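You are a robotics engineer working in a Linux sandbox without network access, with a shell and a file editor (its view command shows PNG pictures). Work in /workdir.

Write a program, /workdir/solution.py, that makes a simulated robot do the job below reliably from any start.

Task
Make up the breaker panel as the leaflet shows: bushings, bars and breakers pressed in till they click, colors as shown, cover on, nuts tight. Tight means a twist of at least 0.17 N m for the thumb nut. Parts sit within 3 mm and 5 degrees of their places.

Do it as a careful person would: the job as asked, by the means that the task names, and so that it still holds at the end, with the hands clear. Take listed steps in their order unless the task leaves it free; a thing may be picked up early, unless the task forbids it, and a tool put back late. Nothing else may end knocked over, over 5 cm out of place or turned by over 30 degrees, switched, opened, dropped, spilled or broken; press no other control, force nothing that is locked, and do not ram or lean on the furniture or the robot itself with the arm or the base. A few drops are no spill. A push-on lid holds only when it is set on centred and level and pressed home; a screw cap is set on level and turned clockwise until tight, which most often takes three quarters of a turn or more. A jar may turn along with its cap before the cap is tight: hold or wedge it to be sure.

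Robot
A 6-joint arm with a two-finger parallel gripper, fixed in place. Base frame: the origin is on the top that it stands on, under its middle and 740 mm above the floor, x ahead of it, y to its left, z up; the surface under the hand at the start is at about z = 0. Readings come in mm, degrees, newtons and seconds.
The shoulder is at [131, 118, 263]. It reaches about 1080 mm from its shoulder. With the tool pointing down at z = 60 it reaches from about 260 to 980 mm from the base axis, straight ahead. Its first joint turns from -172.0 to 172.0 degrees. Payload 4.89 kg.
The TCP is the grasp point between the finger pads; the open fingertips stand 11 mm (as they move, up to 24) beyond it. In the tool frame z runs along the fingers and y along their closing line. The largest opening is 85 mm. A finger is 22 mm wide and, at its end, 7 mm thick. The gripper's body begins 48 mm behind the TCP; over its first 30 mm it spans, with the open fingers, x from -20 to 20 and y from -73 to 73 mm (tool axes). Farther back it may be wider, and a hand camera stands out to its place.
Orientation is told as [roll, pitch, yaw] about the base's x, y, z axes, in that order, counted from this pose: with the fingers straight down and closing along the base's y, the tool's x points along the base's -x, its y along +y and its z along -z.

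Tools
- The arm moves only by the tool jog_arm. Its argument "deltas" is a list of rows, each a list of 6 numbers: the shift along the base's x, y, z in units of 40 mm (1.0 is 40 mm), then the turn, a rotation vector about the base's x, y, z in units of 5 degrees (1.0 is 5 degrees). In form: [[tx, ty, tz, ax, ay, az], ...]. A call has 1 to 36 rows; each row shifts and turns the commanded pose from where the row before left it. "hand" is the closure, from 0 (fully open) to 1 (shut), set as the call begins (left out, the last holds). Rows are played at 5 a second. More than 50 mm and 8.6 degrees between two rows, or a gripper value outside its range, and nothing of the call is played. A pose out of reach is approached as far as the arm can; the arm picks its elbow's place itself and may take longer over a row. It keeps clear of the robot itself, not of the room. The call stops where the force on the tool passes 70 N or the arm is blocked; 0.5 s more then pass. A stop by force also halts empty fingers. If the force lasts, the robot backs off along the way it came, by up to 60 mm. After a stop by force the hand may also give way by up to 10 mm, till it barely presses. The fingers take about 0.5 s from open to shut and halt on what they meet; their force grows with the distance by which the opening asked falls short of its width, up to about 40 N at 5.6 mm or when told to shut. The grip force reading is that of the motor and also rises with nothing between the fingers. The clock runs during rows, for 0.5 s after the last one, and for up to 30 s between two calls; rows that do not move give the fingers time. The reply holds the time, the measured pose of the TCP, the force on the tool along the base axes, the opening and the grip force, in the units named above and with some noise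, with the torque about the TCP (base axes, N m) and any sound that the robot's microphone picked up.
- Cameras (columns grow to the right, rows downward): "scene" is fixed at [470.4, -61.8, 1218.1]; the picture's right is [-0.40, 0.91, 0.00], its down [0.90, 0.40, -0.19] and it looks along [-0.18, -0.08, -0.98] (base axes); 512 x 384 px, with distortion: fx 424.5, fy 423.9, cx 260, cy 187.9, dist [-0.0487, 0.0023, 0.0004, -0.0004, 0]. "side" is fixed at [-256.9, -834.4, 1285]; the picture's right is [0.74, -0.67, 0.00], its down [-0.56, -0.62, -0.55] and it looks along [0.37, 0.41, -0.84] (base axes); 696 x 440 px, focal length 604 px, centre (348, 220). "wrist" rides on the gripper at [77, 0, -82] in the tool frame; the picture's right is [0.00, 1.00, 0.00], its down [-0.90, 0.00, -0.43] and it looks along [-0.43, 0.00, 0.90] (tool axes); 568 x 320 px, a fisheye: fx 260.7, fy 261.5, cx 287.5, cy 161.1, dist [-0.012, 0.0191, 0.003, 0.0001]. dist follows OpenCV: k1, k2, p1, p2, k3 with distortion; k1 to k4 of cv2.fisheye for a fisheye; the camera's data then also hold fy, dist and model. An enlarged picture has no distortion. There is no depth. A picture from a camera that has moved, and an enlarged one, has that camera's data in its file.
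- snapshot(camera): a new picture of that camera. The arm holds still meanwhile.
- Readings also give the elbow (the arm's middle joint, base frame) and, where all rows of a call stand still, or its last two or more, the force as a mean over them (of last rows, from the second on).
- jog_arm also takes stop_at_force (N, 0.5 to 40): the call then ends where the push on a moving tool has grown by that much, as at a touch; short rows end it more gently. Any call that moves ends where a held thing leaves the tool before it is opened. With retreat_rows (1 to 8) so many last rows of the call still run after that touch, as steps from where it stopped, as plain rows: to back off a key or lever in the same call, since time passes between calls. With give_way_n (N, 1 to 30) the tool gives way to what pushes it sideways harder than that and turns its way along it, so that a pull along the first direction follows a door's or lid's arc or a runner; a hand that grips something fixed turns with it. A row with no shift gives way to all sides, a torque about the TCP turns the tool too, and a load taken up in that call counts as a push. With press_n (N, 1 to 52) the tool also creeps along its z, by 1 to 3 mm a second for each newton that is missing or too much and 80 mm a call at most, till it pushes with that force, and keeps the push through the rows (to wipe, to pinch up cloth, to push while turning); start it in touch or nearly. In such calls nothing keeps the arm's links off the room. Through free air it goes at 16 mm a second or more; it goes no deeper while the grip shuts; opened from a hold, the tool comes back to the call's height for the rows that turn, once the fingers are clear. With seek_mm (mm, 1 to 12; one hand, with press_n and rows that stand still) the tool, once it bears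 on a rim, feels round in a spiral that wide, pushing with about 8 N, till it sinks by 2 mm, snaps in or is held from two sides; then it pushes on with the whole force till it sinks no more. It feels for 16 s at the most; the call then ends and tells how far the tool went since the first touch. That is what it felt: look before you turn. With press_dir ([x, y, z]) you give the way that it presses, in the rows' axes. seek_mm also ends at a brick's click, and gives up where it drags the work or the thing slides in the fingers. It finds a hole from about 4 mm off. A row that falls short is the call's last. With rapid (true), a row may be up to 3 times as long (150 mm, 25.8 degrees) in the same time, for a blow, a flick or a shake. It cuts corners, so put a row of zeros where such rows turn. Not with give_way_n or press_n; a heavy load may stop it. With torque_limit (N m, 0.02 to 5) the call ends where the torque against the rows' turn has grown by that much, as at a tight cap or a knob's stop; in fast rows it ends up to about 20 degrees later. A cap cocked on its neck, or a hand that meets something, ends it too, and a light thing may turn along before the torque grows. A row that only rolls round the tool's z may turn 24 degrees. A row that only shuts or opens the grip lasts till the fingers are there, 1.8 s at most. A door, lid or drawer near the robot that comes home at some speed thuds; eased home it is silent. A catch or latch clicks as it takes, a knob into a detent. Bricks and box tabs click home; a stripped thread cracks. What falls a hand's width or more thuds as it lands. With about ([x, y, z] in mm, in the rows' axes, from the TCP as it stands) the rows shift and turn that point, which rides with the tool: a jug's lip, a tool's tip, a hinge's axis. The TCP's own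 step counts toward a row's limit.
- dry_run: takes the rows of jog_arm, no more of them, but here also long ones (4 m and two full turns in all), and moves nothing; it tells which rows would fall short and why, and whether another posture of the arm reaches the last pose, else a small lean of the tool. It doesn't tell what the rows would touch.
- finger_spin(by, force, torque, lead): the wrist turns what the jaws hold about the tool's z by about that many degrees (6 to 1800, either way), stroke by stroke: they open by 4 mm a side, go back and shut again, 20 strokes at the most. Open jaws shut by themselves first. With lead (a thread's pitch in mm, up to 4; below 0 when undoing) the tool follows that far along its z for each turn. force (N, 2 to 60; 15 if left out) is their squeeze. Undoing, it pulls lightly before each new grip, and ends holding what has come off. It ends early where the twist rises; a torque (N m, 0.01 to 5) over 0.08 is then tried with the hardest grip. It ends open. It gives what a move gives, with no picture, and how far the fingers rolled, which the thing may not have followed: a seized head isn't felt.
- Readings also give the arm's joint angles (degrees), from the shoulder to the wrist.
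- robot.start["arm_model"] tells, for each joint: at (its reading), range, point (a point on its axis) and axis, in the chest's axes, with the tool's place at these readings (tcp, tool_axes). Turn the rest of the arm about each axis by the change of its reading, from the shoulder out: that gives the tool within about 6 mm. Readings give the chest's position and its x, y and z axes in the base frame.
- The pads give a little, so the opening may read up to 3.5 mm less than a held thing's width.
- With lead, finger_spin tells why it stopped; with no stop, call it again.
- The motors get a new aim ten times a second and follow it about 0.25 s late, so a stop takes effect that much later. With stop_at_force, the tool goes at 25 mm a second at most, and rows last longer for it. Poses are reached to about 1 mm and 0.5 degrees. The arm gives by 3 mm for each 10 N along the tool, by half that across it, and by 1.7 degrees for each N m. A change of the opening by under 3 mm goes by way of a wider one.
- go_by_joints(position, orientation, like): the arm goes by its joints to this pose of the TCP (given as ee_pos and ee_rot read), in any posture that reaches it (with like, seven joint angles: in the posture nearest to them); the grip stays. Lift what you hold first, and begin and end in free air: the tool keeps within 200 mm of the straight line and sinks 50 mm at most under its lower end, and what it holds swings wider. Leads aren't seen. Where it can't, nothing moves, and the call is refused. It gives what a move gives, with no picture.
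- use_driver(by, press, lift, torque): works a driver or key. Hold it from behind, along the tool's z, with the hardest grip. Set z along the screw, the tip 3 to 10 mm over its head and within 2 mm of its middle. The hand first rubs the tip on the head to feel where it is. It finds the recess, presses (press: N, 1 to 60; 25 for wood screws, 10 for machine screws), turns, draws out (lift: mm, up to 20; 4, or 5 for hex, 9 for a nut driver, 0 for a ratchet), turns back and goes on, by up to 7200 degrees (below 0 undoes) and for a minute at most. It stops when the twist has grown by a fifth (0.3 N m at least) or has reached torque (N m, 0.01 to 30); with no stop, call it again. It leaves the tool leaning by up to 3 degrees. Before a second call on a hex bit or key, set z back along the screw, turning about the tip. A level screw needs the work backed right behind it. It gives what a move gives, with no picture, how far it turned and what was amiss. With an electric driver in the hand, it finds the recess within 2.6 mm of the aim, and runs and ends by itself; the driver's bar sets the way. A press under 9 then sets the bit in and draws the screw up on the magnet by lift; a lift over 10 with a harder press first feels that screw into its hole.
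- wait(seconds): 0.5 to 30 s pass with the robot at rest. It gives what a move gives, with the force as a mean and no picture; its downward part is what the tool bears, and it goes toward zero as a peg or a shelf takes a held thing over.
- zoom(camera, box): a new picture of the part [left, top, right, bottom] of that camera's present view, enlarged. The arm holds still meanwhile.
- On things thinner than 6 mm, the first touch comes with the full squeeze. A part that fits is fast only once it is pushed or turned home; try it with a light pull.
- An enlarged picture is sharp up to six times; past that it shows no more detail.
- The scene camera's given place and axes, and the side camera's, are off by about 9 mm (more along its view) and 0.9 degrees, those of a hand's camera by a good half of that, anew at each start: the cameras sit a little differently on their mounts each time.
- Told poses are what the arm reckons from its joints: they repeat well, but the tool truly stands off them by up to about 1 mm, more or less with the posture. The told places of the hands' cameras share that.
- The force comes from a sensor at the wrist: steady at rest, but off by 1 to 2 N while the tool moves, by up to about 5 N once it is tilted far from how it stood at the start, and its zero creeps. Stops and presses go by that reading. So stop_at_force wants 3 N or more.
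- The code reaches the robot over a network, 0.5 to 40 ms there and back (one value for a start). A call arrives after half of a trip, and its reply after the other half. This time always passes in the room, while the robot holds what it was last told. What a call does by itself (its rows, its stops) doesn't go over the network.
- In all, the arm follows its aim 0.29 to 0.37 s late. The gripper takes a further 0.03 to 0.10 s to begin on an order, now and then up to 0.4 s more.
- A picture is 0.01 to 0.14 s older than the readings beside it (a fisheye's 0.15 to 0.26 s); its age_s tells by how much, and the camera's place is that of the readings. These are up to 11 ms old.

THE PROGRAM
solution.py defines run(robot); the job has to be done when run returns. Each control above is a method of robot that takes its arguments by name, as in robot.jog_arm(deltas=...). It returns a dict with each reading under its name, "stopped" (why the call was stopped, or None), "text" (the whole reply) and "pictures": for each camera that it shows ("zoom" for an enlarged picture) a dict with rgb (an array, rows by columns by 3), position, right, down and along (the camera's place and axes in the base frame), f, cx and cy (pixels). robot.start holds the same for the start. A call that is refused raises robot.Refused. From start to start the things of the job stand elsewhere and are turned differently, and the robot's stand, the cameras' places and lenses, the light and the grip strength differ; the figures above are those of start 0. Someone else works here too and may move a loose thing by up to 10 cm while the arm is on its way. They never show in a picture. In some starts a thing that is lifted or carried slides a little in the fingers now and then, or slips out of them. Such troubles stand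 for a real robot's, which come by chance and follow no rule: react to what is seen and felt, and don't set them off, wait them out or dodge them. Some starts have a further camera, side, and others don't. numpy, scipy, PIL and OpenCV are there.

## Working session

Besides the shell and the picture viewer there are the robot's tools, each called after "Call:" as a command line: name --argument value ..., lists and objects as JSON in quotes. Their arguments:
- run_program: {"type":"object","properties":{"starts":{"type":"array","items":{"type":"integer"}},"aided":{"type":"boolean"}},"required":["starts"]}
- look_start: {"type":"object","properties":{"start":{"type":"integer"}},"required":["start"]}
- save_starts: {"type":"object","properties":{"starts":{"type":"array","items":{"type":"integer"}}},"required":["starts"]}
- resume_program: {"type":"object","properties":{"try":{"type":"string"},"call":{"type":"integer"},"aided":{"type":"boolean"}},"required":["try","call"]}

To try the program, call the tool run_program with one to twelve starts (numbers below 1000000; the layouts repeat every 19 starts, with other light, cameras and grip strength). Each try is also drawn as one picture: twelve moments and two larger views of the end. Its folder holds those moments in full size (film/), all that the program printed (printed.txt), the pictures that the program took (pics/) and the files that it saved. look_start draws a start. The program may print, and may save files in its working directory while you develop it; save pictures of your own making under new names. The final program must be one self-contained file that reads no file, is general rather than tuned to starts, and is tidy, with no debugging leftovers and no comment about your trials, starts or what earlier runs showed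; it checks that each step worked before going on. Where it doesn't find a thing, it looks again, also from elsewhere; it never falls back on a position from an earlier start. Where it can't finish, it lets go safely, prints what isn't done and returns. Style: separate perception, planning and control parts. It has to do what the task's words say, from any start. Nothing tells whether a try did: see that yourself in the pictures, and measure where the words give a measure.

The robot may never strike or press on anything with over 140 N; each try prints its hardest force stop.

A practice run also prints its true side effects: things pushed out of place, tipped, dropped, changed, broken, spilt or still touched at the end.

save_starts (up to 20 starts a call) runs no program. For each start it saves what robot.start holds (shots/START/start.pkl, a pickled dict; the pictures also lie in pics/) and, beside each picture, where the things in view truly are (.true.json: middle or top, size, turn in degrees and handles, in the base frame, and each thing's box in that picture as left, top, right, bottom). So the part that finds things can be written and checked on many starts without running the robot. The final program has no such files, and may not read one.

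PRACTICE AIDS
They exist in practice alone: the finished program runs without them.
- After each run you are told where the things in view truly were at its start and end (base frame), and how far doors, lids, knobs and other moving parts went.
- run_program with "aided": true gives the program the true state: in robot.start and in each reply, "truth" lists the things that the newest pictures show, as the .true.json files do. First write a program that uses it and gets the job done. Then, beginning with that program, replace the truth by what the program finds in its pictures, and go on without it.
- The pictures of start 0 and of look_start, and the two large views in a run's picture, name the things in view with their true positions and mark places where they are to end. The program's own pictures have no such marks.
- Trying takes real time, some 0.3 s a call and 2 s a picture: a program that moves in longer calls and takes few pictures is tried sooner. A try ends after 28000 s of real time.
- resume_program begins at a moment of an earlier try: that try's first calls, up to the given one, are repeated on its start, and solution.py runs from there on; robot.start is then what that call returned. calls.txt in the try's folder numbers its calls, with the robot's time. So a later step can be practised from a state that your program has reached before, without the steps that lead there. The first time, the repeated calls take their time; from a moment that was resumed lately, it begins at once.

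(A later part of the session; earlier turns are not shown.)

```bash
cd /workdir && cat src/c_perception.py
```

```text
# ======================================================================================
# Perception
# ======================================================================================

def ramp(values, start, end):
    return np.clip((values - start) / (end - start), 0, 1).astype(np.float32)


@dataclass
class Lens:
    """What is learned about the hand camera: how it sits on its mount, and the colour that it gives the table."""
    mount: np.ndarray = field(default_factory=lambda: np.eye(4))
    white: np.ndarray = field(default_factory=lambda: np.full(3, 150.0))

    def balance(self, views):
        pixels = np.vstack([view.rgb[::4, ::4].reshape(-1, 3) for view in views]).astype(float)
        brightness = pixels.mean(1)
        low, high = np.percentile(brightness, [65, 90])
        self.white = np.median(pixels[(brightness >= low) & (brightness <= high)], axis=0)


class View:
    """An enlarged picture of the hand camera, with the things that stand in its way."""
    FAR = 1e4

    def __init__(self, picture, lens, distance, screens=()):
        self.rgb, self.lens, self.screens = picture["rgb"], lens, list(screens)
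        self.focal, self.middle = picture["f"], np.array([picture["cx"], picture["cy"]]) - 0.5
        self.pixels_per_mm = self.focal / distance
        self.told = shift(*picture["position"])
        self.told[:3, :3] = Rotation.from_matrix(np.c_[picture["right"], picture["down"], picture["along"]]).as_matrix()
        self.cache = {}

    @property
    def pose(self):
        return self.told @ self.lens.mount

    @property
    def eye(self):
        return self.pose[:3, 3]

    def matrix(self):
        optics = np.array([[self.focal, 0, self.middle[0]], [0, self.focal, self.middle[1]], [0, 0, 1]])
        return optics @ inverse(self.pose)[:3]

    def project(self, points):
        matrix = self.matrix()
        image = points @ matrix[:, :3].T + matrix[:, 3]
        return image[..., :2] / np.maximum(image[..., 2:], 1e-3)

    def screen(self, things):
        self.screens += things
        self.cache.pop("depths", None)
        self.cache.pop("weights", None)

    def rays(self):
        """The ray of every third pixel, in the base frame and one unit long along the view."""
        rows, columns = np.indices(self.rgb.shape[:2])[:, 1::3, 1::3]
        return np.dstack([(columns - self.middle[0]) / self.focal, (rows - self.middle[1]) / self.focal, np.ones(rows.shape)]) @ self.pose[:3, :3].T

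    def depths(self):
        """For each pixel, how far along the view the first screen lies; 0 along the picture's border."""
        if "depths" not in self.cache:
            rays = self.rays()
            depths = [shape.entry(apply(inverse(pose), self.eye), rays.reshape(-1, 3) @ pose[:3, :3], -1.5) for shape, pose in self.screens]
            depths = np.min([np.full(rays[..., 0].size, self.FAR), *depths], axis=0).reshape(rays.shape[:2])
            self.cache["depths"] = cv2.resize(np.float32(np.pad(depths[2:-2, 2:-2], 2)), self.rgb.shape[1::-1], interpolation=cv2.INTER_NEAREST)
        return self.cache["depths"]

    def sees(self, points):
        depths = self.sample(self.depths(), np.atleast_2d(self.project(points))[:, None]).reshape(points.shape[:-1])
        return depths > np.abs((points - self.eye) @ self.pose[:3, 2])

    def weights(self):
        """How much each pixel counts: most where it looks straight down, nothing where a screen covers it."""
        if "weights" not in self.cache:
            steepness = cv2.resize(np.float32(np.clip(-unit(self.rays())[..., 2], 0, 1) ** 10), self.rgb.shape[1::-1])
            self.cache["weights"] = steepness * (self.depths() == self.FAR)
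        return self.cache["weights"]

    def kernel(self, size):
        return cv2.getStructuringElement(cv2.MORPH_ELLIPSE, (max(3, int(size * self.pixels_per_mm) | 1),) * 2)

    def look(self, name):
        """For each pixel, how far (0 to 255) it has the named look."""
        if name.startswith("not "):
            return 255 - self.look(name[4:])
        if name not in self.cache:
            near = name.startswith("near ")
            self.cache[name] = cv2.dilate(self.look(name[5:]), self.kernel(6)) if near else np.uint8(255 * self.judge(name))
        return self.cache[name]

    def judge(self, name):
        red, green, blue = np.moveaxis(self.rgb.astype(np.float32) / self.lens.white.astype(np.float32), -1, 0)
        most, least = np.maximum(np.maximum(red, green), blue), np.minimum(np.minimum(red, green), blue)

        def excess(amount, start, end):
            return ramp(amount / (np.minimum(most, 0.7) + 0.12), start, end)

        def stands_out(level, size, operation, start, end):
            return ramp(cv2.morphologyEx(np.log(level + 0.15), operation, self.kernel(size)), start, end)

        return {
            "dark": lambda: ramp(most, 0.62, 0.42),
            "dull": lambda: ramp(most, 1.0, 0.55),
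            "light": lambda: ramp(least, 0.45, 0.65),
            "white": lambda: ramp(least, 0.55, 0.8),
            "slate": lambda: ramp(most, 1.05, 0.7) * excess(most - least, 0.35, 0.22),
            "red": lambda: excess(red - np.maximum(green, blue), 0.22, 0.38),
            "blue": lambda: excess(blue - red, 0.25, 0.4) * excess(blue - green, 0.08, 0.18),
            "green": lambda: excess(green - np.maximum(red, blue), 0.05, 0.15),
            "yellow": lambda: excess(np.minimum(red, green) - blue, 0.22, 0.38),
            "gold": lambda: excess(np.minimum(red, green) - blue, 0.1, 0.22),
            "copper": lambda: excess(red - blue, 0.2, 0.4),
            "pale": lambda: ramp(least, 0.25, 0.5) * excess(most - least, 0.35, 0.22),
            "plain": lambda: ramp(most, 1.0, 0.7) * excess(most - least, 0.35, 0.22) * (1 - 0.3 * ramp(self.roughness(), 0.012, 0.03)),
            "chalk": lambda: stands_out(least, 7, cv2.MORPH_TOPHAT, 0.25, 0.6),
            "spot": lambda: stands_out(least, 10, cv2.MORPH_TOPHAT, 0.15, 0.5),
            "pit": lambda: stands_out(most, 10, cv2.MORPH_BLACKHAT, 0.15, 0.5),
            "ink": lambda: cv2.dilate(stands_out(most, 4, cv2.MORPH_BLACKHAT, 0.05, 0.2), self.kernel(1.6)),
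        }[name]()

    def smooth(self):
        if "smooth" not in self.cache:
            self.cache["smooth"] = cv2.GaussianBlur(np.log(self.rgb / self.lens.white + 0.15).astype(np.float32), (0, 0), 1.0)
        return self.cache["smooth"]

    def slopes(self):
        return [cv2.Sobel(self.smooth(), -1, *order) / 8 for order in ((1, 0), (0, 1))]

    def roughness(self):
        return cv2.GaussianBlur(np.linalg.norm(np.dstack(self.slopes()), axis=2), (0, 0), 1.2 * self.pixels_per_mm)

    def strokes(self, reach):
        """For each pixel and each of eight directions, how clearly (0 to 255) an edge runs that way within reach."""
        cosine, sine = np.moveaxis(self.grain(), -1, 0)
        angles = np.arange(8) * np.pi / 4
        return np.dstack([cv2.dilate(np.uint8(255 * ramp(-cosine * np.cos(angle) - sine * np.sin(angle) - 0.6 * np.hypot(cosine, sine), 0.02, 0.16)),
                                     self.kernel(2 * reach)) for angle in angles])

    def grain(self):
        """The direction of the edges near each pixel, as cosine and sine of the doubled angle."""
        if "grain" not in self.cache:
            across, down = self.slopes()
            power = (across ** 2 + down ** 2).sum(2) + 0.02 ** 2
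            both = np.dstack([(across ** 2 - down ** 2).sum(2) / power, 2 * (across * down).sum(2) / power])
            self.cache["grain"] = cv2.GaussianBlur(both, (0, 0), 0.4 * self.pixels_per_mm)
        return self.cache["grain"]

    @staticmethod
    def sample(image, pixels):
        flat = pixels.reshape(pixels.shape[0], -1, 2).astype(np.float32)
        values = cv2.remap(image, flat[..., 0], flat[..., 1], cv2.INTER_LINEAR, borderMode=cv2.BORDER_REPLICATE)
        return values.reshape(pixels.shape[:-1] + image.shape[2:])

    def normals(self, points, tangents):
        along = unit(self.project(points + 0.1 * tangents) - self.project(points))
        return np.c_[-along[:, 1], along[:, 0]]

    def edges(self, points, tangents, reach):
        """For each outline point the edge found beside it: its pixel, its normal and how far it is to be trusted."""
        pixels, normals = self.project(points), self.normals(points, tangents)
        reach = max(1.5, reach * self.pixels_per_mm)
        steps = np.arange(-reach - 1, reach + 1.01, 0.5)
        along = np.c_[normals[:, 1], -normals[:, 0]][:, None, None] * np.linspace(-1, 1, 5)[:, None] * max(2.0, 0.45 * reach)
        profile = self.sample(self.smooth(), pixels[:, None, None] + normals[:, None, None] * steps[:, None, None] + along).mean(2)
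        slope, steps = np.linalg.norm(profile[:, 2:] - profile[:, :-2], axis=-1), steps[1:-1]
        peak = (slope[:, 1:-1] >= slope[:, 2:]) & (slope[:, 1:-1] > slope[:, :-2])
        merit = np.sqrt(slope[:, 1:-1]) * peak * np.exp(-(steps[1:-1] / reach) ** 2)
        rows, best = np.arange(len(pixels)), merit.argmax(1) + 1
        before, top, after = (slope[rows, best + k] for k in (-1, 0, 1))
        offset = steps[best] + 0.25 * (before - after) / np.minimum(before - 2 * top + after, -1e-6)
        return pixels + normals * np.clip(offset, -reach, reach)[:, None], normals, ramp(top, 0.015, 0.08) * (merit.max(1) > 0)


class Plan:
    """Views laid over each other as seen from above, to search for things by their patches."""
    MARGIN = 260.0

    def __init__(self, views, middle, reach, cell):
        self.views, self.cell, self.layers = views, cell, {}
        self.pad, self.size = int(self.MARGIN / cell), int(2 * reach / cell) + 1
        self.corner = np.asarray(middle[:2], float) - (self.size // 2) * cell

    def layer(self, look, z):
        if (look, z) not in self.layers:
            start, side = self.corner - self.pad * self.cell, self.size + 2 * self.pad
            plane = np.array([[0, self.cell, start[0]], [self.cell, 0, start[1]], [0, 0, z], [0, 0, 1]])
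            total = np.zeros((side, side, 2), np.float32)
            for view in self.views:
                both = np.dstack([view.look(look) * view.weights(), view.weights()])
                both = cv2.blur(both, (int(self.cell * view.pixels_per_mm) | 1,) * 2)
                total += cv2.warpPerspective(both, view.matrix() @ plane, (side, side), flags=cv2.INTER_LINEAR | cv2.WARP_INVERSE_MAP)
            self.layers[look, z] = np.uint8((total[..., 0] + 0.08) / (total[..., 1] + 1e-3))
        return self.layers[look, z]

    def search(self, shape, rest, headings, count=1, spacing=20.0):
        """The likeliest poses, with their scores, of a shape that rests as given and may be shifted and turned."""
        best, best_heading = np.zeros((2, self.size, self.size), np.float32)
        for angle in headings:
            score = np.ones_like(best)
            for look, points in shape.patches:
                total = np.zeros(best.shape, np.uint16)
                for x, y, z in apply(turn("z", angle) @ rest, points):
                    row, column = self.pad + round(x / self.cell), self.pad + round(y / self.cell)
                    total += self.layer(look, round(z))[row:row + self.size, column:column + self.size]
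                score *= total * np.float32(1 / 255 / len(points))
            best_heading[score > best] = angle
            np.maximum(best, score, out=best)
        found = []
        for _ in range(count):
            row, column = np.unravel_index(best.argmax(), best.shape)
            x, y = self.corner + self.cell * np.array([row, column])
            found.append((float(best[row, column]), shift(x, y) @ turn("z", best_heading[row, column]) @ rest))
            cv2.circle(best, (int(column), int(row)), int(spacing / self.cell), 0, -1)
        return found


class Volume:
    """What several views show at each point of the free space over a stretch of table, to search for parts however they lie."""
    WAYS = sphere(21.0)[:47]
    EDGE_SAMPLES, COAT_SAMPLES, HIGHEST = 50, 12, 92.0

    def __init__(self, views, middle, reach, kind):
        self.views, self.kind, self.cell, self.layers = views, kind, max(3.3 + reach / 100, kind.size / 25), {}
        self.pad, self.step = int(kind.size / self.cell) + 1, min(20.0, np.degrees(2.8 * self.cell / kind.size))
        tallest = max(np.ptp(kind.corners @ up) for up in kind.attitudes(self.step))
        side = np.arange(-int(reach / self.cell) - self.pad, int(reach / self.cell) + self.pad + 1) * self.cell
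        heights = np.arange(0, self.HIGHEST + tallest + 2 * self.cell, self.cell)
        self.points = middle + np.stack(np.meshgrid(heights, side, side, indexing="ij")[::-1], axis=-1)
        self.pixels, self.seen = [view.project(self.points) for view in views], [view.sees(self.points) for view in views]
        self.count = np.sum(self.seen, axis=0, dtype=np.float32)
        strokes = [view.sample(view.strokes(self.cell), pixels) * seen[..., None] for view, pixels, seen in zip(views, self.pixels, self.seen)]
        level, self.edges = self.points[len(heights) // 3], []
        for way in self.WAYS:
            total = np.zeros(self.count.shape, np.float32)
            for view, stroke in zip(views, strokes):
                across, down = np.moveaxis(view.project(level + way) - view.project(level), -1, 0)
                total += np.take_along_axis(stroke, np.round(np.arctan2(down, across) * 8 / np.pi).astype(int)[None, ..., None] % 8, -1)[..., 0]
            self.edges.append(np.uint8(5 * ((total / 255 + 0.4) / (self.count + 1.2)) ** 2 * 1.25 + 0.6).clip(0, 5).ravel())

    def layer(self, look):
        if look not in self.layers:
            total = sum(view.sample(cv2.dilate(view.look(look), view.kernel(self.cell)), pixels) * np.float32(seen)
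                        for view, pixels, seen in zip(self.views, self.pixels, self.seen))
            self.layers[look] = np.uint8(21 * (total / 255 / (self.count + 0.3)) ** 2 + 0.5).ravel()
        return self.layers[look]

    def search(self):
        """For each way that the part may be turned, the score and the pose of its likeliest place."""
        kind, side, found = self.kind, self.points.shape[1], []
        strides, first = np.array([1, side, side * side]), self.pad * (side + 1)
        length = (int(self.HIGHEST / self.cell) + 1) * side * side - 2 * first
        inside = np.pad(np.ones((side - 2 * self.pad,) * 2, np.uint8), self.pad)
        inside = 255 * np.tile(inside.ravel(), int(self.HIGHEST / self.cell) + 1)[first:first + length]

        def gather(layers, points):
            total = np.zeros(length, np.uint8)
            for layer, start in zip(layers, first + np.round(points / self.cell).astype(int) @ strides):
                total += layer[start:start + length]
            return total

        def evenly(count, samples):
            return np.linspace(0, count, samples, endpoint=False).astype(int)

        for up in kind.attitudes(self.step):
            rest, eye = kind.laid(up), kind.bounds.mean(0) + 400 * up
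< truncated lines 270-274 >
...  ways = np.abs(tangents[chosen] @ pose[:3, :3].T @ self.WAYS.T).argmax(1)
                score = gather([self.edges[way] for way in ways], apply(pose, points[chosen])) & inside
                for look, inner in skin:
                    coat = gather(itertools.repeat(self.layer(look)), apply(pose, inner[evenly(len(inner), self.COAT_SAMPLES)]))
                    score = cv2.multiply(score, cv2.LUT(coat, np.uint8(255 * np.linspace(0.05, 1, 256) ** (1 / len(skin)))), scale=1 / 255).ravel()
                best = score.argmax()
                found.append((score[best] * len(points) ** 0.25, shift(*self.points.reshape(-1, 3)[first + best]) @ pose))
        return sorted(found, key=lambda hit: -hit[0])


def visible_outline(view, shape, pose):
    points, tangents = shape.outline(apply(inverse(pose), view.eye))
    points, tangents = apply(pose, points), tangents @ pose[:3, :3].T
    seen = view.sees(points)
    return points[seen], tangents[seen]


def fit_outline(views, shape, guess, frame, spans):
    """Move a shape till its outline lies on the pictures' edges. Returns its pose and the share of edges that agree.

    spans tells how far it may be shifted along and turned about the axes of the frame.
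    """
    spans, local = np.array(spans, float), inverse(frame)
    size = np.linalg.norm(apply(local @ guess, shape.points), axis=1).mean()
    grain_step = np.r_[np.full(3, 1.0), np.full(3, np.degrees(1.0 / size))]

    def motion(six):
        return frame @ nudge(six) @ local

    counts = (spans / grain_step).astype(int)
    shifts = lattice(*(np.arange(-n, n + 1) * step for n, step in zip(counts[:3], grain_step[:3])))
    turns = lattice(*(np.arange(-n, n + 1) * step for n, step in zip(counts[3:], grain_step[3:])))
    scores = np.zeros((len(turns), len(shifts)))
    for view in views:
        points, tangents = visible_outline(view, shape, guess)
        for row, spin in enumerate(turns if len(points) else []):
            move = motion(np.r_[0, 0, 0, spin])
            turned = apply(move, points)
            x, y = view.normals(turned, tangents @ move[:3, :3].T).T
            grain = view.sample(view.grain(), view.project(turned + (shifts @ frame[:3, :3].T)[:, None]))
            scores[row] += grain[..., 0] @ (x * x - y * y) + grain[..., 1] @ (2 * x * y)
    row, column = np.unravel_index(scores.argmax(), scores.shape)
    six = np.r_[shifts[column], turns[row]] * (scores.max() > 0)
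    return settle_outline(views, shape, guess, frame, spans, six)


def settle_outline(views, shape, guess, frame, spans, six, reaches=(2.0, 1.4, 1.0, 0.8, 0.8)):
    """The fine part of fitting an outline: from a first shift and turn on, it is drawn to edges within ever less reach."""
    local, free, agreement = inverse(frame), np.flatnonzero(spans), 0.0

    def motion(trial):
        return frame @ nudge(trial) @ local

    for reach in reaches:
        slopes, misses, agreeing = [np.diag(0.5 / spans[free])], [0.5 * six[free] / spans[free]], []
        for view in views:
            points, tangents = visible_outline(view, shape, motion(six) @ guess)
            if len(points) < 8:
                continue
            pixels, normals, trust = view.edges(points, tangents, reach)
            unmoved = apply(inverse(motion(six)), points)

            def miss(trial):
                return ((view.project(apply(motion(trial), unmoved)) - pixels) * normals).sum(1) / view.pixels_per_mm

            now = miss(six)
            weight = trust / np.hypot(1, now / (0.3 * reach))
            slopes.append(np.array([(miss(six + 1e-3 * np.eye(6)[k]) - now) / 1e-3 * weight for k in free]).T)
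            misses.append(now * weight)
            agreeing.append(trust * (np.abs(now) < max(0.6, 1 / view.pixels_per_mm)))
        if not agreeing:
            return guess, 0.0
        six[free] -= np.linalg.lstsq(np.vstack(slopes), np.concatenate(misses), rcond=None)[0]
        agreement = float(np.concatenate(agreeing).mean())
    return motion(six) @ guess, agreement


def clearest(views, point):
    """The view that looks at a point most nearly from above."""
    return max(views, key=lambda view: view.sample(view.weights(), view.project(point[None, None]))[0, 0])


def likeness(view, shape, pose):
    """How well a shape's patches match a view, from 0 to 1."""
    return float(np.prod([view.sample(view.look(look), view.project(apply(pose, points))[None]).mean() / 255
                          for look, points in shape.patches]))


def refit(view, kind, guess):
    """The part that lies near a guess on a level surface, scored by its outline and its looks."""
    spans = (5, 14 if kind.family == "bar" else 5, 0, 0, 0, 0 if kind.period == 0 else min(8, 400 / kind.radius))
    pose, agreement = fit_outline([view], kind.shape, guess, guess, spans)
    if 0.35 < agreement < 0.75:
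        pose, agreement = fit_outline([view], kind.shape, pose, pose, spans)
    return Part(kind, pose, agreement * likeness(view, kind.shape, pose) ** 0.25)


def find_parts(views, wanted, surface, middle, reach, known=()):
    """The parts that lie within reach of a point: of each wanted kind at most as many as are listed, none on a known one."""
    plan, candidates = Plan(views, middle, reach, float(np.clip(reach / 100, 1.5, 2.5))), []
    for kind in dict.fromkeys(wanted):
        headings = kind.headings(min(7.5, 400 / kind.radius))
        sectors = np.array_split(headings, 4 if kind.period == 360 else 1)
        found = [hit for sector in sectors for hit in plan.search(kind.shape, surface, sector, wanted.count(kind) + 3)]
        best = max(score for score, _ in found)
        candidates += [refit(clearest(views, pose[:3, 3] + 15 * UP), kind, pose) for score, pose in found if score > max(0.02, 0.2 * best)]
    parts, wanted = [], list(wanted)
    for part in sorted(candidates, key=lambda candidate: -candidate.score):
        if part.score > 0.4 and part.kind in wanted and not any(part.overlaps(other) for other in [*parts, *known]):
            wanted.remove(part.kind)
            parts.append(part)
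    return parts


def refit_freely(views, kind, guess):
    """The part that lies near a guess in any attitude, scored by its outline and its coats."""
    frame = guess @ shift(*kind.bounds.mean(0))
    spans = np.array([9, 9, 9, 20, 20, 20 * bool(kind.period)], float)
    reaches = np.r_[np.geomspace(max(6.0, kind.size / 12), 1.4, 6), 1.0]
    pose, agreement = settle_outline(views, kind.shape, guess, frame, spans, np.zeros(6), reaches)
    shares = {}
    for view in views:
        for look, points in kind.shape.skin(apply(inverse(pose), view.eye)):
            points = apply(pose, points)
            values = view.sample(view.look(look), view.project(points)[None])[0] / 255
            shares.setdefault(look, []).extend(values[view.sees(points)])
    coats = [(sum(values) + 1) / (len(values) + 2) for values in shares.values()]
    length = np.mean([len(visible_outline(view, kind.shape, pose)[0]) for view in views])
    return Part(kind, pose, agreement * np.prod(coats) ** 0.25 * (length / kind.usual_outline) ** 0.4)


def distinct(kind, poses, count):
    """The first so many of some poses that differ clearly from each other."""
    probes, chosen = kind.corners[:8] if kind.period else np.array([[0, 0, 0], [0, 0, kind.bounds[1, 2]]]), []
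    for pose in poses:
        if len(chosen) < count and all(np.abs(apply(pose - other, probes)).max() > 0.3 * kind.size for other in chosen):
            chosen.append(pose)
    return chosen


def variants(part):
    """Poses that a part could be mistaken for: turned over about its body's middle, and shifted or turned a little."""
    kind = part.kind
    middle = shift(*(kind.shape.boxes[0] if kind.shape.boxes else kind.bounds).mean(0))
    flips = [nudge(np.r_[0, 0, 0, spin]) for spin in Rotation.create_group("O").as_rotvec(degrees=True)]
    steps = [nudge(sign * six) for six in np.diag([7, 7, 7] + [600 / kind.size] * 3) for sign in (-1, 1)]
    extent = np.abs(apply(inverse(middle), kind.corners)).max(0)
    flips = [flip for flip in flips if np.all(np.abs(flip[:3, :3]) @ extent < 2 * extent) and kind is not COVER]
    return [part.pose @ middle @ move @ inverse(middle) for move in flips + steps]


def best_of(parts):
    return max(parts, key=lambda part: part.score)


def find_tumbled(views, kind, middle, reach, guesses=()):
    """The likeliest part of a kind in any attitude: near one of some guesses, or else within reach of a point on the table."""
    def improved(best):
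        for _ in range(4):
            best, before = best_of([best] + [refit_freely(views, kind, pose) for pose in variants(best)]), best
            if best.score < before.score + 0.02:
                break
        return best

    found = [refit_freely(views, kind, pose) for pose in guesses]
    if found and best_of(found).score > 0.35:
        found = [improved(best_of(found))]
    if not found or best_of(found).score < 0.68:
        hits = [pose for _, pose in Volume(views, middle, reach, kind).search()[:1500]]
        found.append(improved(best_of([refit_freely(views, kind, pose) for pose in distinct(kind, hits, 40)])))
    return best_of(found)


def levelled(part, table):
    """The part set exactly upright on the table if it nearly is; else as it is."""
    if tilt(part.pose) > 6 or abs(part.pose[2, 3] - table[2, 3]) > 3:
        return part
    return Part(part.kind, shift(*part.middle[:2]) @ table @ turn("z", heading(part.pose)) @ shift(*-part.kind.bounds.mean(0)[:2]), part.score)


def find_in_hand(view, kind, tool, guess):
    """A held part's pose in the tool's frame; None if the view doesn't show it near the guess."""
    pads, twist = tool @ shift(z=fingertip_reach(kind.grip_width) - 4), 0.9 * bool(kind.period)
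    swing = min(6.0, 200 / kind.radius)
    pose, agreement = fit_outline([view], kind.shape, tool @ guess, pads, (3, 0.9, 3, 0.9, swing, twist))
    if agreement < 0.65:
        farther = fit_outline([view], kind.shape, tool @ guess, pads, (9, 0.9, 9, 0.9, 4 * swing, twist))
        pose, agreement = farther if farther[1] > agreement + 0.08 else (pose, agreement)
    return inverse(tool) @ pose if agreement > 0.45 else None


def find_panel(views):
    """A rough pose of the panel and its score, from the one view that shows it best."""
    found = []
    for view in views:
        foot = view.eye - view.pose[:3, 2] * view.eye[2] / view.pose[2, 2]
        found += Plan([view], foot, 300, 3).search(PANEL, np.eye(4), np.arange(0, 360, 3))
    return max(found, key=lambda candidate: candidate[0])


def digit_pixels(view, guess):
    """Pairs of a slot's index and the pixel of its number's centre of ink."""
    headings = heading(guess) + np.arange(-6, 6.1, 1.5)
    _, match = Plan([view], guess[:3, 3], 36, 2).search(PANEL, shift(z=guess[2, 3]), headings)[0]
    slipped = [match @ shift(y=slots * SLOT_PITCH) for slots in (-1, 0, 1)]
    pose = max(slipped, key=lambda one: fit_outline([view], PANEL_FLOOR, one, one, (4, 3, 9, 0, 0, 1))[1])
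    window = lattice(np.arange(-8, 8.1, 0.25), np.arange(-9, 9.1, 0.25), 0)
    whiteness, found = (view.rgb / view.lens.white).min(2).astype(np.float32), []
    for index, digit in enumerate(DIGITS):
        centre = apply(pose, digit)
        for _ in range(3):
            points = centre + window @ pose[:3, :3].T
            level = view.sample(whiteness, view.project(points))
            ground, top = np.percentile(level, [40, 97])
            ink = ramp(level, ground + 0.25 * (top - ground), top + 1e-3) + 1e-6
            centre = ink @ points / ink.sum()
        if view.sees(points[::50]).all() and top > 1.8 * ground and 10 < ink.sum() / 16 < 70:
            found.append((index, view.project(centre)))
    return found


def calibrate(views, lens, guess):
    """Fit the camera's mount and the panel's pose to the slot numbers. Returns the pose, or None if they disagree."""
    sightings = [(view, *pair) for view in views for pair in digit_pixels(view, guess)]
    if len(sightings) < 33:
        return None

    def panel_pose(values):
        return guess @ nudge(np.r_[values[6:9], 0, 0, values[9]])

    def misses(values):
        lens.mount, digits = nudge(values[:6]), apply(panel_pose(values), DIGITS)
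        return np.concatenate([(view.project(digits[index]) - pixel) / view.pixels_per_mm for view, index, pixel in sightings])

    values = least_squares(misses, np.zeros(10), loss="cauchy", f_scale=2.0).x
    values = least_squares(misses, values, loss="cauchy", f_scale=0.25).x
    return panel_pose(values) if np.percentile(np.abs(misses(values)), 75) < 0.4 else None


def fit_leaflet(view, guess, spans):
    return fit_outline([view], LEAFLET, guess, shift(*apply(guess, LEAFLET_VIEW_MIDDLE)), spans)


def find_leaflet(views, panel):
    """The score and the pose of the leaflet, which faces the panel from beyond it."""
    found = []
    for view in views:
        plan = Plan([view], apply(panel, [280, 0, 0]), 240, 4)
        score, pose = plan.search(LEAFLET, shift(z=panel[2, 3]) @ LEAFLET_LEAN, heading(panel) + np.arange(-35, 35.1, 2.5))[0]
        if view.sees(apply(pose, LEAFLET.points)).mean() > 0.9:
            pose, agreement = fit_leaflet(view, pose, (8, 8, 0, 0, 0, 4))
            found.append((agreement * score ** 0.5, pose))
    return max(found, key=lambda candidate: candidate[0], default=(0.0, None))


def read_leaflet(view, guess):
    """The leaflet's pose and the breakers that its picture from above shows, from slot 1 on; None if unclear."""
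    pose, agreement = fit_leaflet(view, guess, (10, 10, 0, 0, 0, 4))
    pose, agreement = fit_leaflet(view, pose, (0.9, 0.9, 0.9, 0, 0, 0.5))
    window = lattice(np.linspace(-1.5, 1.5, 5), np.linspace(-1.8, 1.8, 5), 0)

    def colour_at(point):
        return np.median(view.sample(view.rgb, view.project(apply(pose, point + window))), axis=0).astype(float)

    paper = colour_at(LEAFLET_VIEW_MIDDLE + [0, 62, 0])
    colours = []
    for point in LEAFLET_SLOTS:
        red, green, blue = shade = colour_at(point) / paper
        if np.ptp(shade) < 0.3 * shade.max() + 0.03:
            colours.append("white" if shade.max() > 0.55 else "slate")
        elif red == shade.max():
            colours.append("yellow" if green > 0.55 * red else "red")
        else:
            colours.append("blue" if blue > green else "green")
    order = []
    while colours:
        kind = BREAKERS[colours[0]]
        if agreement < 0.5 or colours[:kind.slots] != [colours[0]] * kind.slots:
            return None
        order.append(kind)
        del colours[:kind.slots]
    return pose, order


def nut_height(view, seat):
    """How far a nut on its stud stands over its seat; None if there is none."""
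    guess = raised(seat, 3)
    pose, agreement = fit_outline([view], NUT.shape, guess, guess, (0.5, 0.5, 6, 0, 0, 0))
    return float(pose[2, 3] - seat[2, 3]) if agreement > 0.6 else None
```

```bash
cd /workdir && cat src/d_planning.py
```

```text
# ======================================================================================
# Planning
# ======================================================================================

SHOULDER = np.array([60.0, 0.0, 263.0])
UPPER_ARM, FOREARM, SIDE_STEP, WRIST, HAND = 425.0, 392.0, 134.0, 100.0, 242.0
JOINT_LIMITS = np.array([(-160, 160), (-50, 108), (15, 157.5), (-64, 270), (-165, 165), (-171, 171)], float)
MAST_FOOT, MAST_RADIUS = np.array([-80.0, -173.0]), 48.0
HOVER, CARRY_HEIGHT, STROKE, BAR_ROLL = 90.0, 110.0, 80.0, 8.0
WALK = np.linspace(0, 1, 6)[:, None]


def joints_for(pose, flipped):
    """The six joint angles for a pose of the tool, with the wrist flipped or not; None if out of range."""
    centre, sign = pose[:3, 3] - HAND * pose[:3, 2] - SHOULDER, -1 if flipped else 1
    radius = np.hypot(*centre[:2])
    if radius < SIDE_STEP + 20:
        return None
    pan = np.degrees(np.arctan2(centre[1], centre[0]) - np.arcsin(SIDE_STEP / radius))
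    back = turn("z", -pan)[:3, :3]
    x_axis, y_axis, z_axis = (back @ pose[:3, :3]).T
    link = np.arctan2(sign * z_axis[0], sign * z_axis[2]) - np.pi / 2
    along = np.array([np.sin(link), 0, np.cos(link)])
    out, _, up = back @ centre - WRIST * along
    cosine = (out ** 2 + up ** 2 - UPPER_ARM ** 2 - FOREARM ** 2) / (2 * UPPER_ARM * FOREARM)
    if abs(cosine) > 1:
        return None
    elbow = np.arccos(cosine)
    lift = np.arctan2(out, up) - np.arctan2(FOREARM * np.sin(elbow), UPPER_ARM + FOREARM * cosine)
    pitch = (np.degrees(lift + elbow - link) + 166) % 360 - 76
    joints = np.array([pan, np.degrees(lift), np.degrees(elbow), pitch, sign * np.degrees(np.arccos(z_axis[1])),
                       np.degrees(np.arctan2(along @ y_axis, -along @ x_axis))])
    return joints if np.all((joints >= JOINT_LIMITS[:, 0]) & (joints <= JOINT_LIMITS[:, 1])) else None


def posture(joints):
    """The tool's pose, and the arm's links from the base outward as rows of balls (x, y, z, radius)."""
    lift, elbow, pitch, swing, roll = np.radians(joints[1:])
    plane, side = turn("z", joints[0])[:3, :3], turn("z", joints[0])[:3, 1]

    def ray(angle):
        return plane @ [np.sin(angle), 0, np.cos(angle)]

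    link = lift + elbow + np.pi / 2 - pitch
    bend = SHOULDER + UPPER_ARM * ray(lift)
    wrist = bend + FOREARM * ray(lift + elbow)
    centre = wrist + SIDE_STEP * side + WRIST * ray(link)
    z_axis = np.cos(swing) * side + np.sin(swing) * ray(link + np.pi / 2)
    x_axis = -np.cos(roll) * ray(link) - np.sin(roll) * np.cross(z_axis, ray(link))
    pose = shift(*(centre + HAND * z_axis))
    pose[:3, :3] = np.c_[x_axis, np.cross(z_axis, x_axis), z_axis]
    middle = (bend + wrist) / 2 + 7 * side
    links = [(SHOULDER - 150 * UP, SHOULDER, 72), (SHOULDER, SHOULDER + 160 * side, 62),
             (SHOULDER + 138 * side, bend + 138 * side, 54), (bend + 27 * side, bend + 147 * side, 55),
             (bend + 7 * side, middle, 38), (middle, wrist + 7 * side, 38), (wrist - 13 * side, wrist + 127 * side, 40),
             (centre - 110 * ray(link), centre, 42), (centre - 25 * z_axis, centre + 80 * z_axis, 42)]
    return pose, np.array([np.c_[start + WALK * (end - start), np.full(len(WALK), radius)] for start, end, radius in links])


def solids(shape):
    """A shape's boxes, with each drum as three boxes turned against each other."""
    found = [(np.eye(4), *box) for box in shape.boxes]
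    for (radius, bottom, top), angle in itertools.product(shape.drums, (0, 60, 120)):
        found.append((turn("z", angle), np.array([-radius, -0.58 * radius, bottom]), np.array([radius, 0.58 * radius, top])))
    return found


@functools.lru_cache(maxsize=None)
def hand_points(opening):
    return np.vstack([gripper_shape(opening).points, CAMERA_HOUSING.points])


class Space:
    """Tells how far the arm, with its hand open so wide and what it holds, stays from the things around it."""

    def __init__(self, things, opening, load=None):
        boxes = [(inverse(pose @ place), low, high) for shape, pose in things for place, low, high in solids(shape)]
        self.frames, self.lows, self.highs = (np.array(column) for column in zip(*boxes))
        self.hand = hand_points(round(opening))
        if load is not None:
            self.hand = np.vstack([self.hand, apply(load.pose, load.kind.shape.points[::2])])

    def distances(self, points, chosen=slice(None)):
        frames = self.frames[chosen]
        local = points @ frames[:, :3, :3].transpose(0, 2, 1) + frames[:, None, :3, 3]
        outside = np.maximum(np.maximum(self.lows[chosen, None] - local, local - self.highs[chosen, None]), 0)
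        return np.sqrt((outside ** 2).sum(2))

    def clearance(self, joints):
        if joints is None:
            return -1.0
        pose, links = posture(joints)
        hand, outer, inner = apply(pose, self.hand), links[3:].reshape(-1, 4), links[:7].reshape(-1, 4)
        if (np.linalg.norm(outer[:, :2] - MAST_FOOT, axis=1) - outer[:, 3]).min() < MAST_RADIUS:
            return -1.0
        if (cdist(hand, inner[:, :3]) - inner[:, 3]).min() < 24:
            return -1.0
        return float(min((self.distances(outer[:, :3]) - outer[:, 3]).min() - 8, self.hand_gap(pose)))

    def hand_gap(self, pose):
        hand = apply(pose, self.hand)
        return float(self.distances(hand, self.distances(hand[::25]).min(1) < 110).min(initial=60))

    def gap(self, pose, flipped):
        return self.clearance(joints_for(pose, flipped))

    def lifted(self, pose, height):
        """The pose, raised if need be till the hand and its load are wholly above a height."""
        return raised(pose, max(0.0, height - apply(pose, self.hand)[:, 2].min()))

    def route(self, start, goal, flipped):
        """Legs, each a list of poses, that lead up, across by the joints and down to the goal; None if there are none."""
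        for margin, height in itertools.product((20, 8), (95, 110, 125, 155, 190, 230, 280, 340, 410)):
            ends = [self.lifted(pose, height) for pose in (start, goal)]
            first, last = (joints_for(pose, flipped) for pose in ends)
            if first is None or last is None:
                continue
            count = int(max(apart(*ends)[0] / 22, np.abs(last - first).max() / 4)) + 2
            across = [self.lifted(posture(first + share * (last - first))[0], height) for share in np.linspace(0, 1, count)]
            upright = [raised(low, dz) for low, high in zip((start, goal), ends) for dz in np.arange(30, high[2, 3] - low[2, 3], 30)]
            margins = np.full(count, margin)
            margins[[0, -1]] = 3
            if all(self.gap(pose, flipped) >= least for pose, least in zip(across + upright, [*margins] + [3] * len(upright))):
                return [[ends[0]], across, [goal]]
        return None


def bearing(point):
    return float(np.degrees(np.arctan2(point[1] - SHOULDER[1], point[0] - SHOULDER[0])))


def hub(scene, flipped):
    """A pose over the panel at which the wrist has room to flip."""
    place = apply(scene.panel, [45, 0, 250])
    return shift(*place) @ turn("z", bearing(place) - 25 + 180 * flipped) @ TOOL_DOWN


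def plan_route(scene, space, start, goal, flipped):
    """Legs that lead to a goal, by way of the hub if need be; None if there are none."""
    legs = space.route(start, goal, flipped)
    if legs is None and scene.panel is not None:
        halves = [space.route(*ends, flipped) for ends in ((start, hub(scene, flipped)), (hub(scene, flipped), goal))]
        legs = sum(halves, []) if all(halves) else None
    return legs


def plan_retreat(space, start, flipped):
    """The pose near a cramped one that has the most room and is reached without coming closer to anything."""
    least = min(space.gap(start, flipped), 3.0)
    ways = [[shift(*distance * way) @ start for distance in (8, 20, 35, 50)] for way in sphere(30) if way[2] > -0.1]
    ways = [way for way in ways if all(space.gap(pose, flipped) >= least for pose in way)]
    return max((way[-1] for way in ways), key=lambda pose: space.gap(pose, flipped), default=None)


def camera_station(target, distance, azimuth, slant):
    """The tool's pose at which the camera looks at a target, heading along the azimuth and slanted from straight down."""
    pose = turn("z", azimuth) @ turn("y", 25.4 - slant) @ TOOL_DOWN
    camera = pose @ CAMERA_IN_TOOL
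    pose[:3, 3] = np.asarray(target) - distance * camera[:3, 2] - camera[:3, 3]
    return pose


def plan_stations(scene, target, distance, azimuth, slant):
    """Poses from which the camera sees a target, the nearest to the wished station first."""
    space = Space(scene.things(), 85)
    changes = itertools.product((0, 40, 90, 160, 240), (0, 20, -20, 45, -45, 90, -90, 135, -135), (0, 12, -12, 25, -25))
    for farther, around, steeper in sorted(changes, key=lambda change: change[0] + abs(change[1]) + 3 * abs(change[2])):
        station = camera_station(target, distance + farther, azimuth + around, slant + steeper)
        eye = (station @ CAMERA_IN_TOOL)[:3, 3]
        sight = [target + 0.35 * (eye - target), eye]
        if space.gap(station, False) >= 25 and not any(hidden(shape, pose, *sight) for shape, pose in scene.fixtures()):
            yield station


def hidden(shape, pose, point, eye):
    return shape.hides(apply(inverse(pose), [point]), apply(inverse(pose), eye))[0]


def plan_search(scene, lead):
    """The points to look around for a lost part: where it was lost, the panel, and then the table from there outward."""
    spots = lattice(np.arange(0, 1000, 200), np.arange(-900, 901, 200), 0)
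    spots = [spot for spot in spots if scene.within_ground(spot) > -130 and 230 < np.hypot(*(spot - SHOULDER)[:2]) < 850]
    spots += list(apply(scene.panel, [[0, 85, 0], [0, -85, 0]]))
    spots.sort(key=lambda spot: np.hypot(*(spot - lead)[:2]))
    return [np.r_[spot[:2], 30.0] for spot in [lead, *spots]]


def grip(kind, yaw, lean=0.0, along=0.0):
    """The tool's pose in a part's frame. It closes along y at yaw 0 and leans about its closing line."""
    height = kind.grip_height + 9 * abs(np.sin(np.radians(lean)))
    return (shift(kind.grip_offset, along, height) @ turn("z", yaw) @ turn("y", lean) @ TOOL_DOWN
            @ shift(z=-fingertip_reach(kind.grip_width)))


def tool_for(goal, held, kind, near):
    """The tool's pose that brings a held part to a goal; of the equal ones, the nearest to a given pose."""
    poses = (goal @ turn("z", angle) @ inverse(held) for angle in kind.symmetries())
    return max(poses, key=lambda pose: np.trace(pose[:3, :3].T @ near[:3, :3]))


@dataclass(eq=False)
class Step:
    """A part's place in the panel's frame, and how the tool best stands when it brings the part there."""
    kind: Kind
    label: str
    place: np.ndarray
    yaw: float
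    lean: float = 0.0
    done: bool = False

    def __str__(self):
        return f"{self.kind.name} {self.label}"


def list_steps(breakers):
    steps = [Step(FEEDER_BUSHING, "in hole 1", shift(*HOLES[0], FLOOR_Z - 7), -143, 22)]
    steps += [Step(CABLE_BUSHING, f"in hole {n + 1}", shift(*HOLES[n], FLOOR_Z - 7), 0) for n in (1, 2, 3)]
    steps += [Step(CABLE_BUSHING, "in hole 5", shift(*HOLES[4], FLOOR_Z - 7), -44, -25)]
    steps += [Step(kind, "in its seat", shift(*seat, FLOOR_Z), -90) for kind, seat in zip((NEUTRAL_BAR, GROUND_BAR), BAR_SEATS)]
    slot = 0
    for kind in breakers:
        steps.append(Step(kind, f"in slot {slot + 1}", shift(0, SLOT_Y[slot:slot + kind.slots].mean(), DECK_Z), -90))
        slot += kind.slots
    steps.append(Step(COVER, "on the studs", shift(z=COVER_Z), -90))
    return steps + [Step(NUT, "on the left stud", shift(0, STUD_Y, NUT_Z), -55, 14),
                    Step(NUT, "on the right stud", shift(0, -STUD_Y, NUT_Z), -90)]


@dataclass
class Pinch:
    """A way to hold a part: the tool's pose in the part's frame as it closes and once the pads have squared the part."""
    grasp: np.ndarray
    hold: np.ndarray
    width: float
    opening: float


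@dataclass
class Transfer:
    """How a part is moved: the pinch, the side that the wrist is on and the tool's pose at the goal."""
    part: Part
    pinch: Pinch
    flipped: bool
    place: np.ndarray = None

    @property
    def tool(self):
        return self.part.pose @ self.pinch.grasp

    def hover(self, scene):
        return Space(scene.fixtures(), self.pinch.opening).lifted(raised(backed(self.tool, 40), HOVER - 40), 95)

    def spaces(self, scene):
        things = scene.things(self.part)
        return Space(things, self.pinch.opening), Space(things, self.pinch.width, Part(self.part.kind, inverse(self.pinch.hold)))

    def can_take(self, scene):
        empty, loaded = self.spaces(scene)
        ends = [(empty, self.hover(scene)), (loaded, drawn_clear(backed(self.tool, 30), loaded.hand))]
        return not scene.has_failed(self.tool) and all(space.route(pose, hub(scene, self.flipped), self.flipped) for space, pose in ends)

    def can_bring(self, scene):
        empty, loaded = self.spaces(scene)
        return all(space.route(loaded.lifted(self.place, CARRY_HEIGHT), hub(scene, self.flipped), self.flipped) for space in (loaded, empty))


def drawn_clear(tool, hand):
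    """The tool's pose moved ahead, if need be, till what it holds can rise past the robot's pedestal."""
    space = Space([(PEDESTAL, np.eye(4))], 0)
    for dx in (0, 20, 40, 60, 90):
        if all(space.distances(apply(shift(dx, 0, dz) @ tool, hand)).min() > 10 for dz in (20, 45, 70)):
            return shift(x=dx) @ tool
    return tool


def grasp_choices(step):
    """Triples of a cost, a grasp and the matching pose of the tool in the frame of the place."""
    kind = step.kind
    if kind.period == 0:
        return [(0, grip(kind, yaw, step.lean), grip(kind, step.yaw, step.lean)) for yaw in range(0, 360, 15)]
    leans = {"bar": (0, 10, -10, 20, -20), "breaker": (0, 7, -7, 14, -14, 20, -20)}.get(kind.family, (0,))
    alongs = (0, 15, -15, 30, -30) if kind.family == "bar" else (0,)
    return [(0.5 * abs(lean) + 0.5 * abs(along) + 0.02 * abs(wrap(yaw + spin - step.yaw)),
             grip(kind, yaw, lean, along), turn("z", spin) @ grip(kind, yaw, lean, along))
            for yaw, lean, along, spin in itertools.product((90, -90), leans, alongs, range(0, 360, int(kind.period)))]


def plan_fit(scene, step, parts):
    """The easiest way to take one of some parts and bring it to its place in the panel, or None."""
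    def gap(room, pose, side, depth):
        return min(room.gap(raised(pose, depth), side), room.gap(room.lifted(raised(pose, HOVER), 115), side))

    kind, goal, choices = step.kind, scene.panel @ step.place, []
    place_space = Space(scene.fixtures(), kind.grip_width)
    for part in parts:
        space = Space(scene.things(part, table=False), kind.grip_width + 18)
        for (cost, grasp, local), side in itertools.product(grasp_choices(step), (False, True)):
            start, end = joints_for(part.pose @ grasp, side), joints_for(goal @ local, side)
            if start is None or end is None or gap(place_space, goal @ local, side, 45) <= 0:
                continue
            room = min(gap(space, part.pose @ grasp, side, 0), space.hand_gap(backed(part.pose @ grasp, 25)))
            if room > 1.5:
                cost += 6 * side + 3 * max(0, 12 - room) + 0.01 * (abs(end[5] - start[5]) + apart(part.pose, goal)[0])
                choices.append((cost, Transfer(part, Pinch(grasp, grasp, kind.grip_width, kind.grip_width + 18), side, goal @ local)))
    choices.sort(key=lambda choice: choice[0])
    return next((transfer for _, transfer in choices[:30] if transfer.can_take(scene) and transfer.can_bring(scene)), None)


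PAD = lattice(np.arange(-10, 11, 2), 0, np.arange(-29, 0, 2))


def yaw_of(closing):
    return float(np.degrees(np.arctan2(-closing[0], closing[1])))


def pinches(part):
    """Ways to pinch a part however it lies, with their costs."""
    kind = part.kind
    for (frame, half), sign, roll in itertools.product(kind.slabs, (-1, 1), (0, 15, -15, 30, -30)):
        closing, width = sign * (part.pose @ frame)[:3, 1], 2 * half[1]
        slope = np.degrees(np.arcsin(np.clip(closing[2], -1, 1)))
        if abs(slope + roll) > 42 or (roll and kind.period == 0):
            continue
        aims = lattice(*(np.linspace(3 - size, size - 3, min(7, int(size / 8) * 2 + 3)) if size > 5 else 0 for size in half * [1, 0, 1]))
        back, centre = shift(z=-fingertip_reach(width)), apply(inverse(frame), kind.bounds.mean(0))
        for lean in range(-40, 61, 10):
            grasp, hold = (inverse(part.pose @ frame) @ turn("z", yaw_of(closing)) @ turn("x", angle) @ turn("y", lean) @ TOOL_DOWN
                           for angle in (slope + roll, slope))
            for aim, depth in itertools.product(aims, (3,) if len(aims) > 10 else (3, -1)):
                grasp[:3, 3], hold[:3, 3] = aim + depth * grasp[:3, 2], aim + depth * hold[:3, 2]
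                contact = apply(hold, PAD)
                contact = contact[np.all(np.abs(contact) <= half, axis=1)]
                if len(contact) >= 9:
                    lever = np.linalg.norm((centre - contact.mean(0))[::2])
                    cost = 400 / len(contact) + 0.3 * lever + 0.8 * abs(roll) + 0.2 * abs(slope + roll) + (lean / 20) ** 2
                    yield cost, Pinch(frame @ grasp @ back, frame @ hold @ back, width, min(85, width + 14 + 0.3 * abs(roll)))


def free_spots(scene, part, count=4):
    """The roomiest places on the table for a part."""
    spots = lattice(np.arange(0, 900, 25), np.arange(-800, 800, 25), scene.table[2, 3])
    reach = np.linalg.norm((spots - SHOULDER)[:, :2], axis=1)
    spots = spots[(reach > 280) & (reach < 720) & (scene.within_ground(spots) > 0.6 * part.kind.radius)]
    space = Space(scene.things(part, table=False), 0)
    room = np.min([space.distances(spots + z * UP).min(0) for z in (10, 80, 160)] + [scene.within_ground(spots) + 60], axis=0)
    room = np.minimum(room, 170) - 0.15 * np.abs(np.linalg.norm((spots - SHOULDER)[:, :2], axis=1) - 480)
    for _ in range(count):
        best = spots[room.argmax()]
        room[np.linalg.norm(spots - best, axis=1) < 110] = -1e3
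        yield best


def placements(scene, part, pinch, up, flipped):
    """Poses in which a pinched part can be laid on the table with a direction of its own pointing up."""
    rest = part.kind.laid(up)
    arm_space = Space(scene.things(part), pinch.opening)
    part_space = Space(scene.things(part, table=False), pinch.opening, Part(part.kind, inverse(pinch.hold)))
    for spot, around in itertools.product(free_spots(scene, part), (0, 30, -30, 60, -60, 90, -90, 135, -135, 180)):
        goal = shift(*spot) @ turn("z", bearing(spot) + around + 180 * flipped - yaw_of((rest @ pinch.hold)[:3, 1])) @ rest
        tool = goal @ pinch.hold
        hand = apply(tool, part_space.hand)
        if scene.within_ground(hand[hand[:, 2] < 140]).min() < -50:
            continue
        if part_space.hand_gap(tool) > 15 and all(arm_space.gap(backed(tool, dz), flipped) > 0.5 for dz in (0, 40, 90)):
            yield goal


def plan_relocation(scene, part, step):
    """A way to put a part on a free spot of the table: upright and fit to be taken for its step, or else a turn nearer to that."""
    kind, options = part.kind, []
    ranks, ups = (np.array(column) for column in zip(*kind.rests))
    floors = (kind.corners @ ups.T).min(0)
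    hand = functools.lru_cache()(lambda width: np.vstack([gripper_shape(width).corners(), CAMERA_HOUSING.corners()]))
    for cost, pinch in pinches(part):
        heights = (apply(pinch.hold, hand(pinch.width)) @ ups.T).min(0) - floors
        leans = np.degrees(np.arccos(np.clip(-ups @ pinch.hold[:3, 2], -1, 1)))
        costs = 100 * ranks + (leans / 20) ** 2 + 60 * np.abs(ups @ pinch.hold[:3, 1]) + 1e3 * ((heights < 1.5) | (leans > 62))
        if costs.min() < 1e3:
            options.append((cost + costs.min(), pinch, ups[costs.argmin()]))
    space, refused = functools.lru_cache()(lambda opening: Space(scene.things(), opening)), set()
    for _, pinch, up in sorted(options, key=lambda option: option[0]):
        tool, around = part.pose @ pinch.grasp, space(round(pinch.opening))
        way, attitude = [backed(tool, dz) for dz in (0, 12, 25, 40)], (*tool[:3, :3].round(1).ravel(), *up)
        if attitude in refused or scene.has_failed(tool) or not all(around.hand_gap(pose) > 1.5 for pose in way):
            continue
        refused.add(attitude)
        for transfer in (Transfer(part, pinch, side) for side in (False, True)):
            if not (around.gap(tool, transfer.flipped) > 0 and transfer.can_take(scene)):
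                continue
            for goal in itertools.islice(placements(scene, part, pinch, up, transfer.flipped), 12):
                transfer.place = goal @ pinch.hold
                if transfer.can_bring(scene) and (up[2] < 1 or can_fit_from(scene, step, part, goal)):
                    return transfer
    return None


def plan_return(scene, load, tool, opening, flipped):
    """A pose of the tool at which its load stands on a free spot the way up that it is held; None if there is none."""
    hold, up = inverse(load.pose), max((up for _, up in load.kind.rests), key=lambda up: up @ (tool @ load.pose)[2, :3])
    loaded = Space(scene.things(), opening, load)
    for goal in placements(scene, load, Pinch(hold, hold, opening, min(85, opening + 14)), up, flipped):
        if plan_route(scene, loaded, backed(tool, 30), loaded.lifted(goal @ hold, CARRY_HEIGHT), flipped):
            return goal @ hold
    return None


def can_fit_from(scene, step, part, pose):
    after = copy.copy(scene)
    after.loose = [other for other in scene.loose if other is not part]
    return plan_fit(after, step, [Part(part.kind, pose)]) is not None


def plan_press(scene, step, part):
    """The pose at which the shut fingers have pressed a part home and the side that the wrist is on; None if there is none."""
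    space, roll = Space(scene.things(part), 0), BAR_ROLL * (step.kind.family == "bar")
    top = scene.panel @ step.place @ shift(*step.kind.press_point) @ turn("y", roll)
    for side, (yaw, lean) in itertools.product((False, True), ((step.yaw, step.lean), (step.yaw + 180, -step.lean))):
        tool = top @ turn("z", yaw) @ turn("y", lean) @ TOOL_DOWN @ shift(z=-fingertip_reach(0))
        if not scene.has_failed(tool) and space.gap(raised(tool, 1), side) > 0 and space.route(raised(tool, HOVER), hub(scene, side), side):
            return tool, side
    return None


def plan_drag(scene, part):
    """Where the shut fingers bear on a part, where they draw it to for more room, and the wrist's side; None if they can't."""
    space, points = Space(scene.things(part, table=False), 0), apply(part.pose, part.kind.corners)
    top = np.r_[part.middle[:2], points[:, 2].max()]

    def room(way):
        ring = np.vstack([top + way + radius * sphere(40) * [1, 1, 0] for radius in part.kind.radius + np.array([20, 45])])
        return np.minimum(space.distances(ring).min(0), 15).mean() + min(0, scene.within_ground(top + way)) / 10

    way = max((45 * turn("z", angle)[:3, 0] for angle in range(0, 360, 20)), key=room)
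    for lean, yaw, side in itertools.product((0, 20, -20, 35, -35), range(0, 360, 30), (False, True)):
        tool = shift(*top) @ turn("z", bearing(top) + yaw) @ turn("y", lean) @ TOOL_DOWN @ shift(z=-fingertip_reach(0))
        clear = all(space.gap(shift(*share * way) @ raised(tool, dz), side) > 1.5 for share, dz in ((0, 0), (0.5, 0), (1, 0), (0, 40), (1, 40)))
        if clear and not scene.has_failed(tool) and space.route(raised(tool, HOVER), hub(scene, side), side):
            return tool, way, side
    return None


def plan_strokes(scene, step, flipped):
    """The tool's pose at the start of each stroke on a nut, and the side that the wrist is on."""
    space, middle = Space(scene.fixtures(), 30), 16.0 * np.sign(step.place[1, 3])
    for side, yaw in itertools.product((flipped, not flipped), (-90, 90)):
        arc = [scene.panel @ step.place @ grip(NUT, yaw + middle + spin) for spin in np.linspace(STROKE / 2, -STROKE / 2, 7)]
        if all(space.gap(raised(pose, dz), side) > 0 for pose in arc for dz in (0, 30)):
            return arc[0], side
    raise Trouble("the hand can't turn the nut")
```

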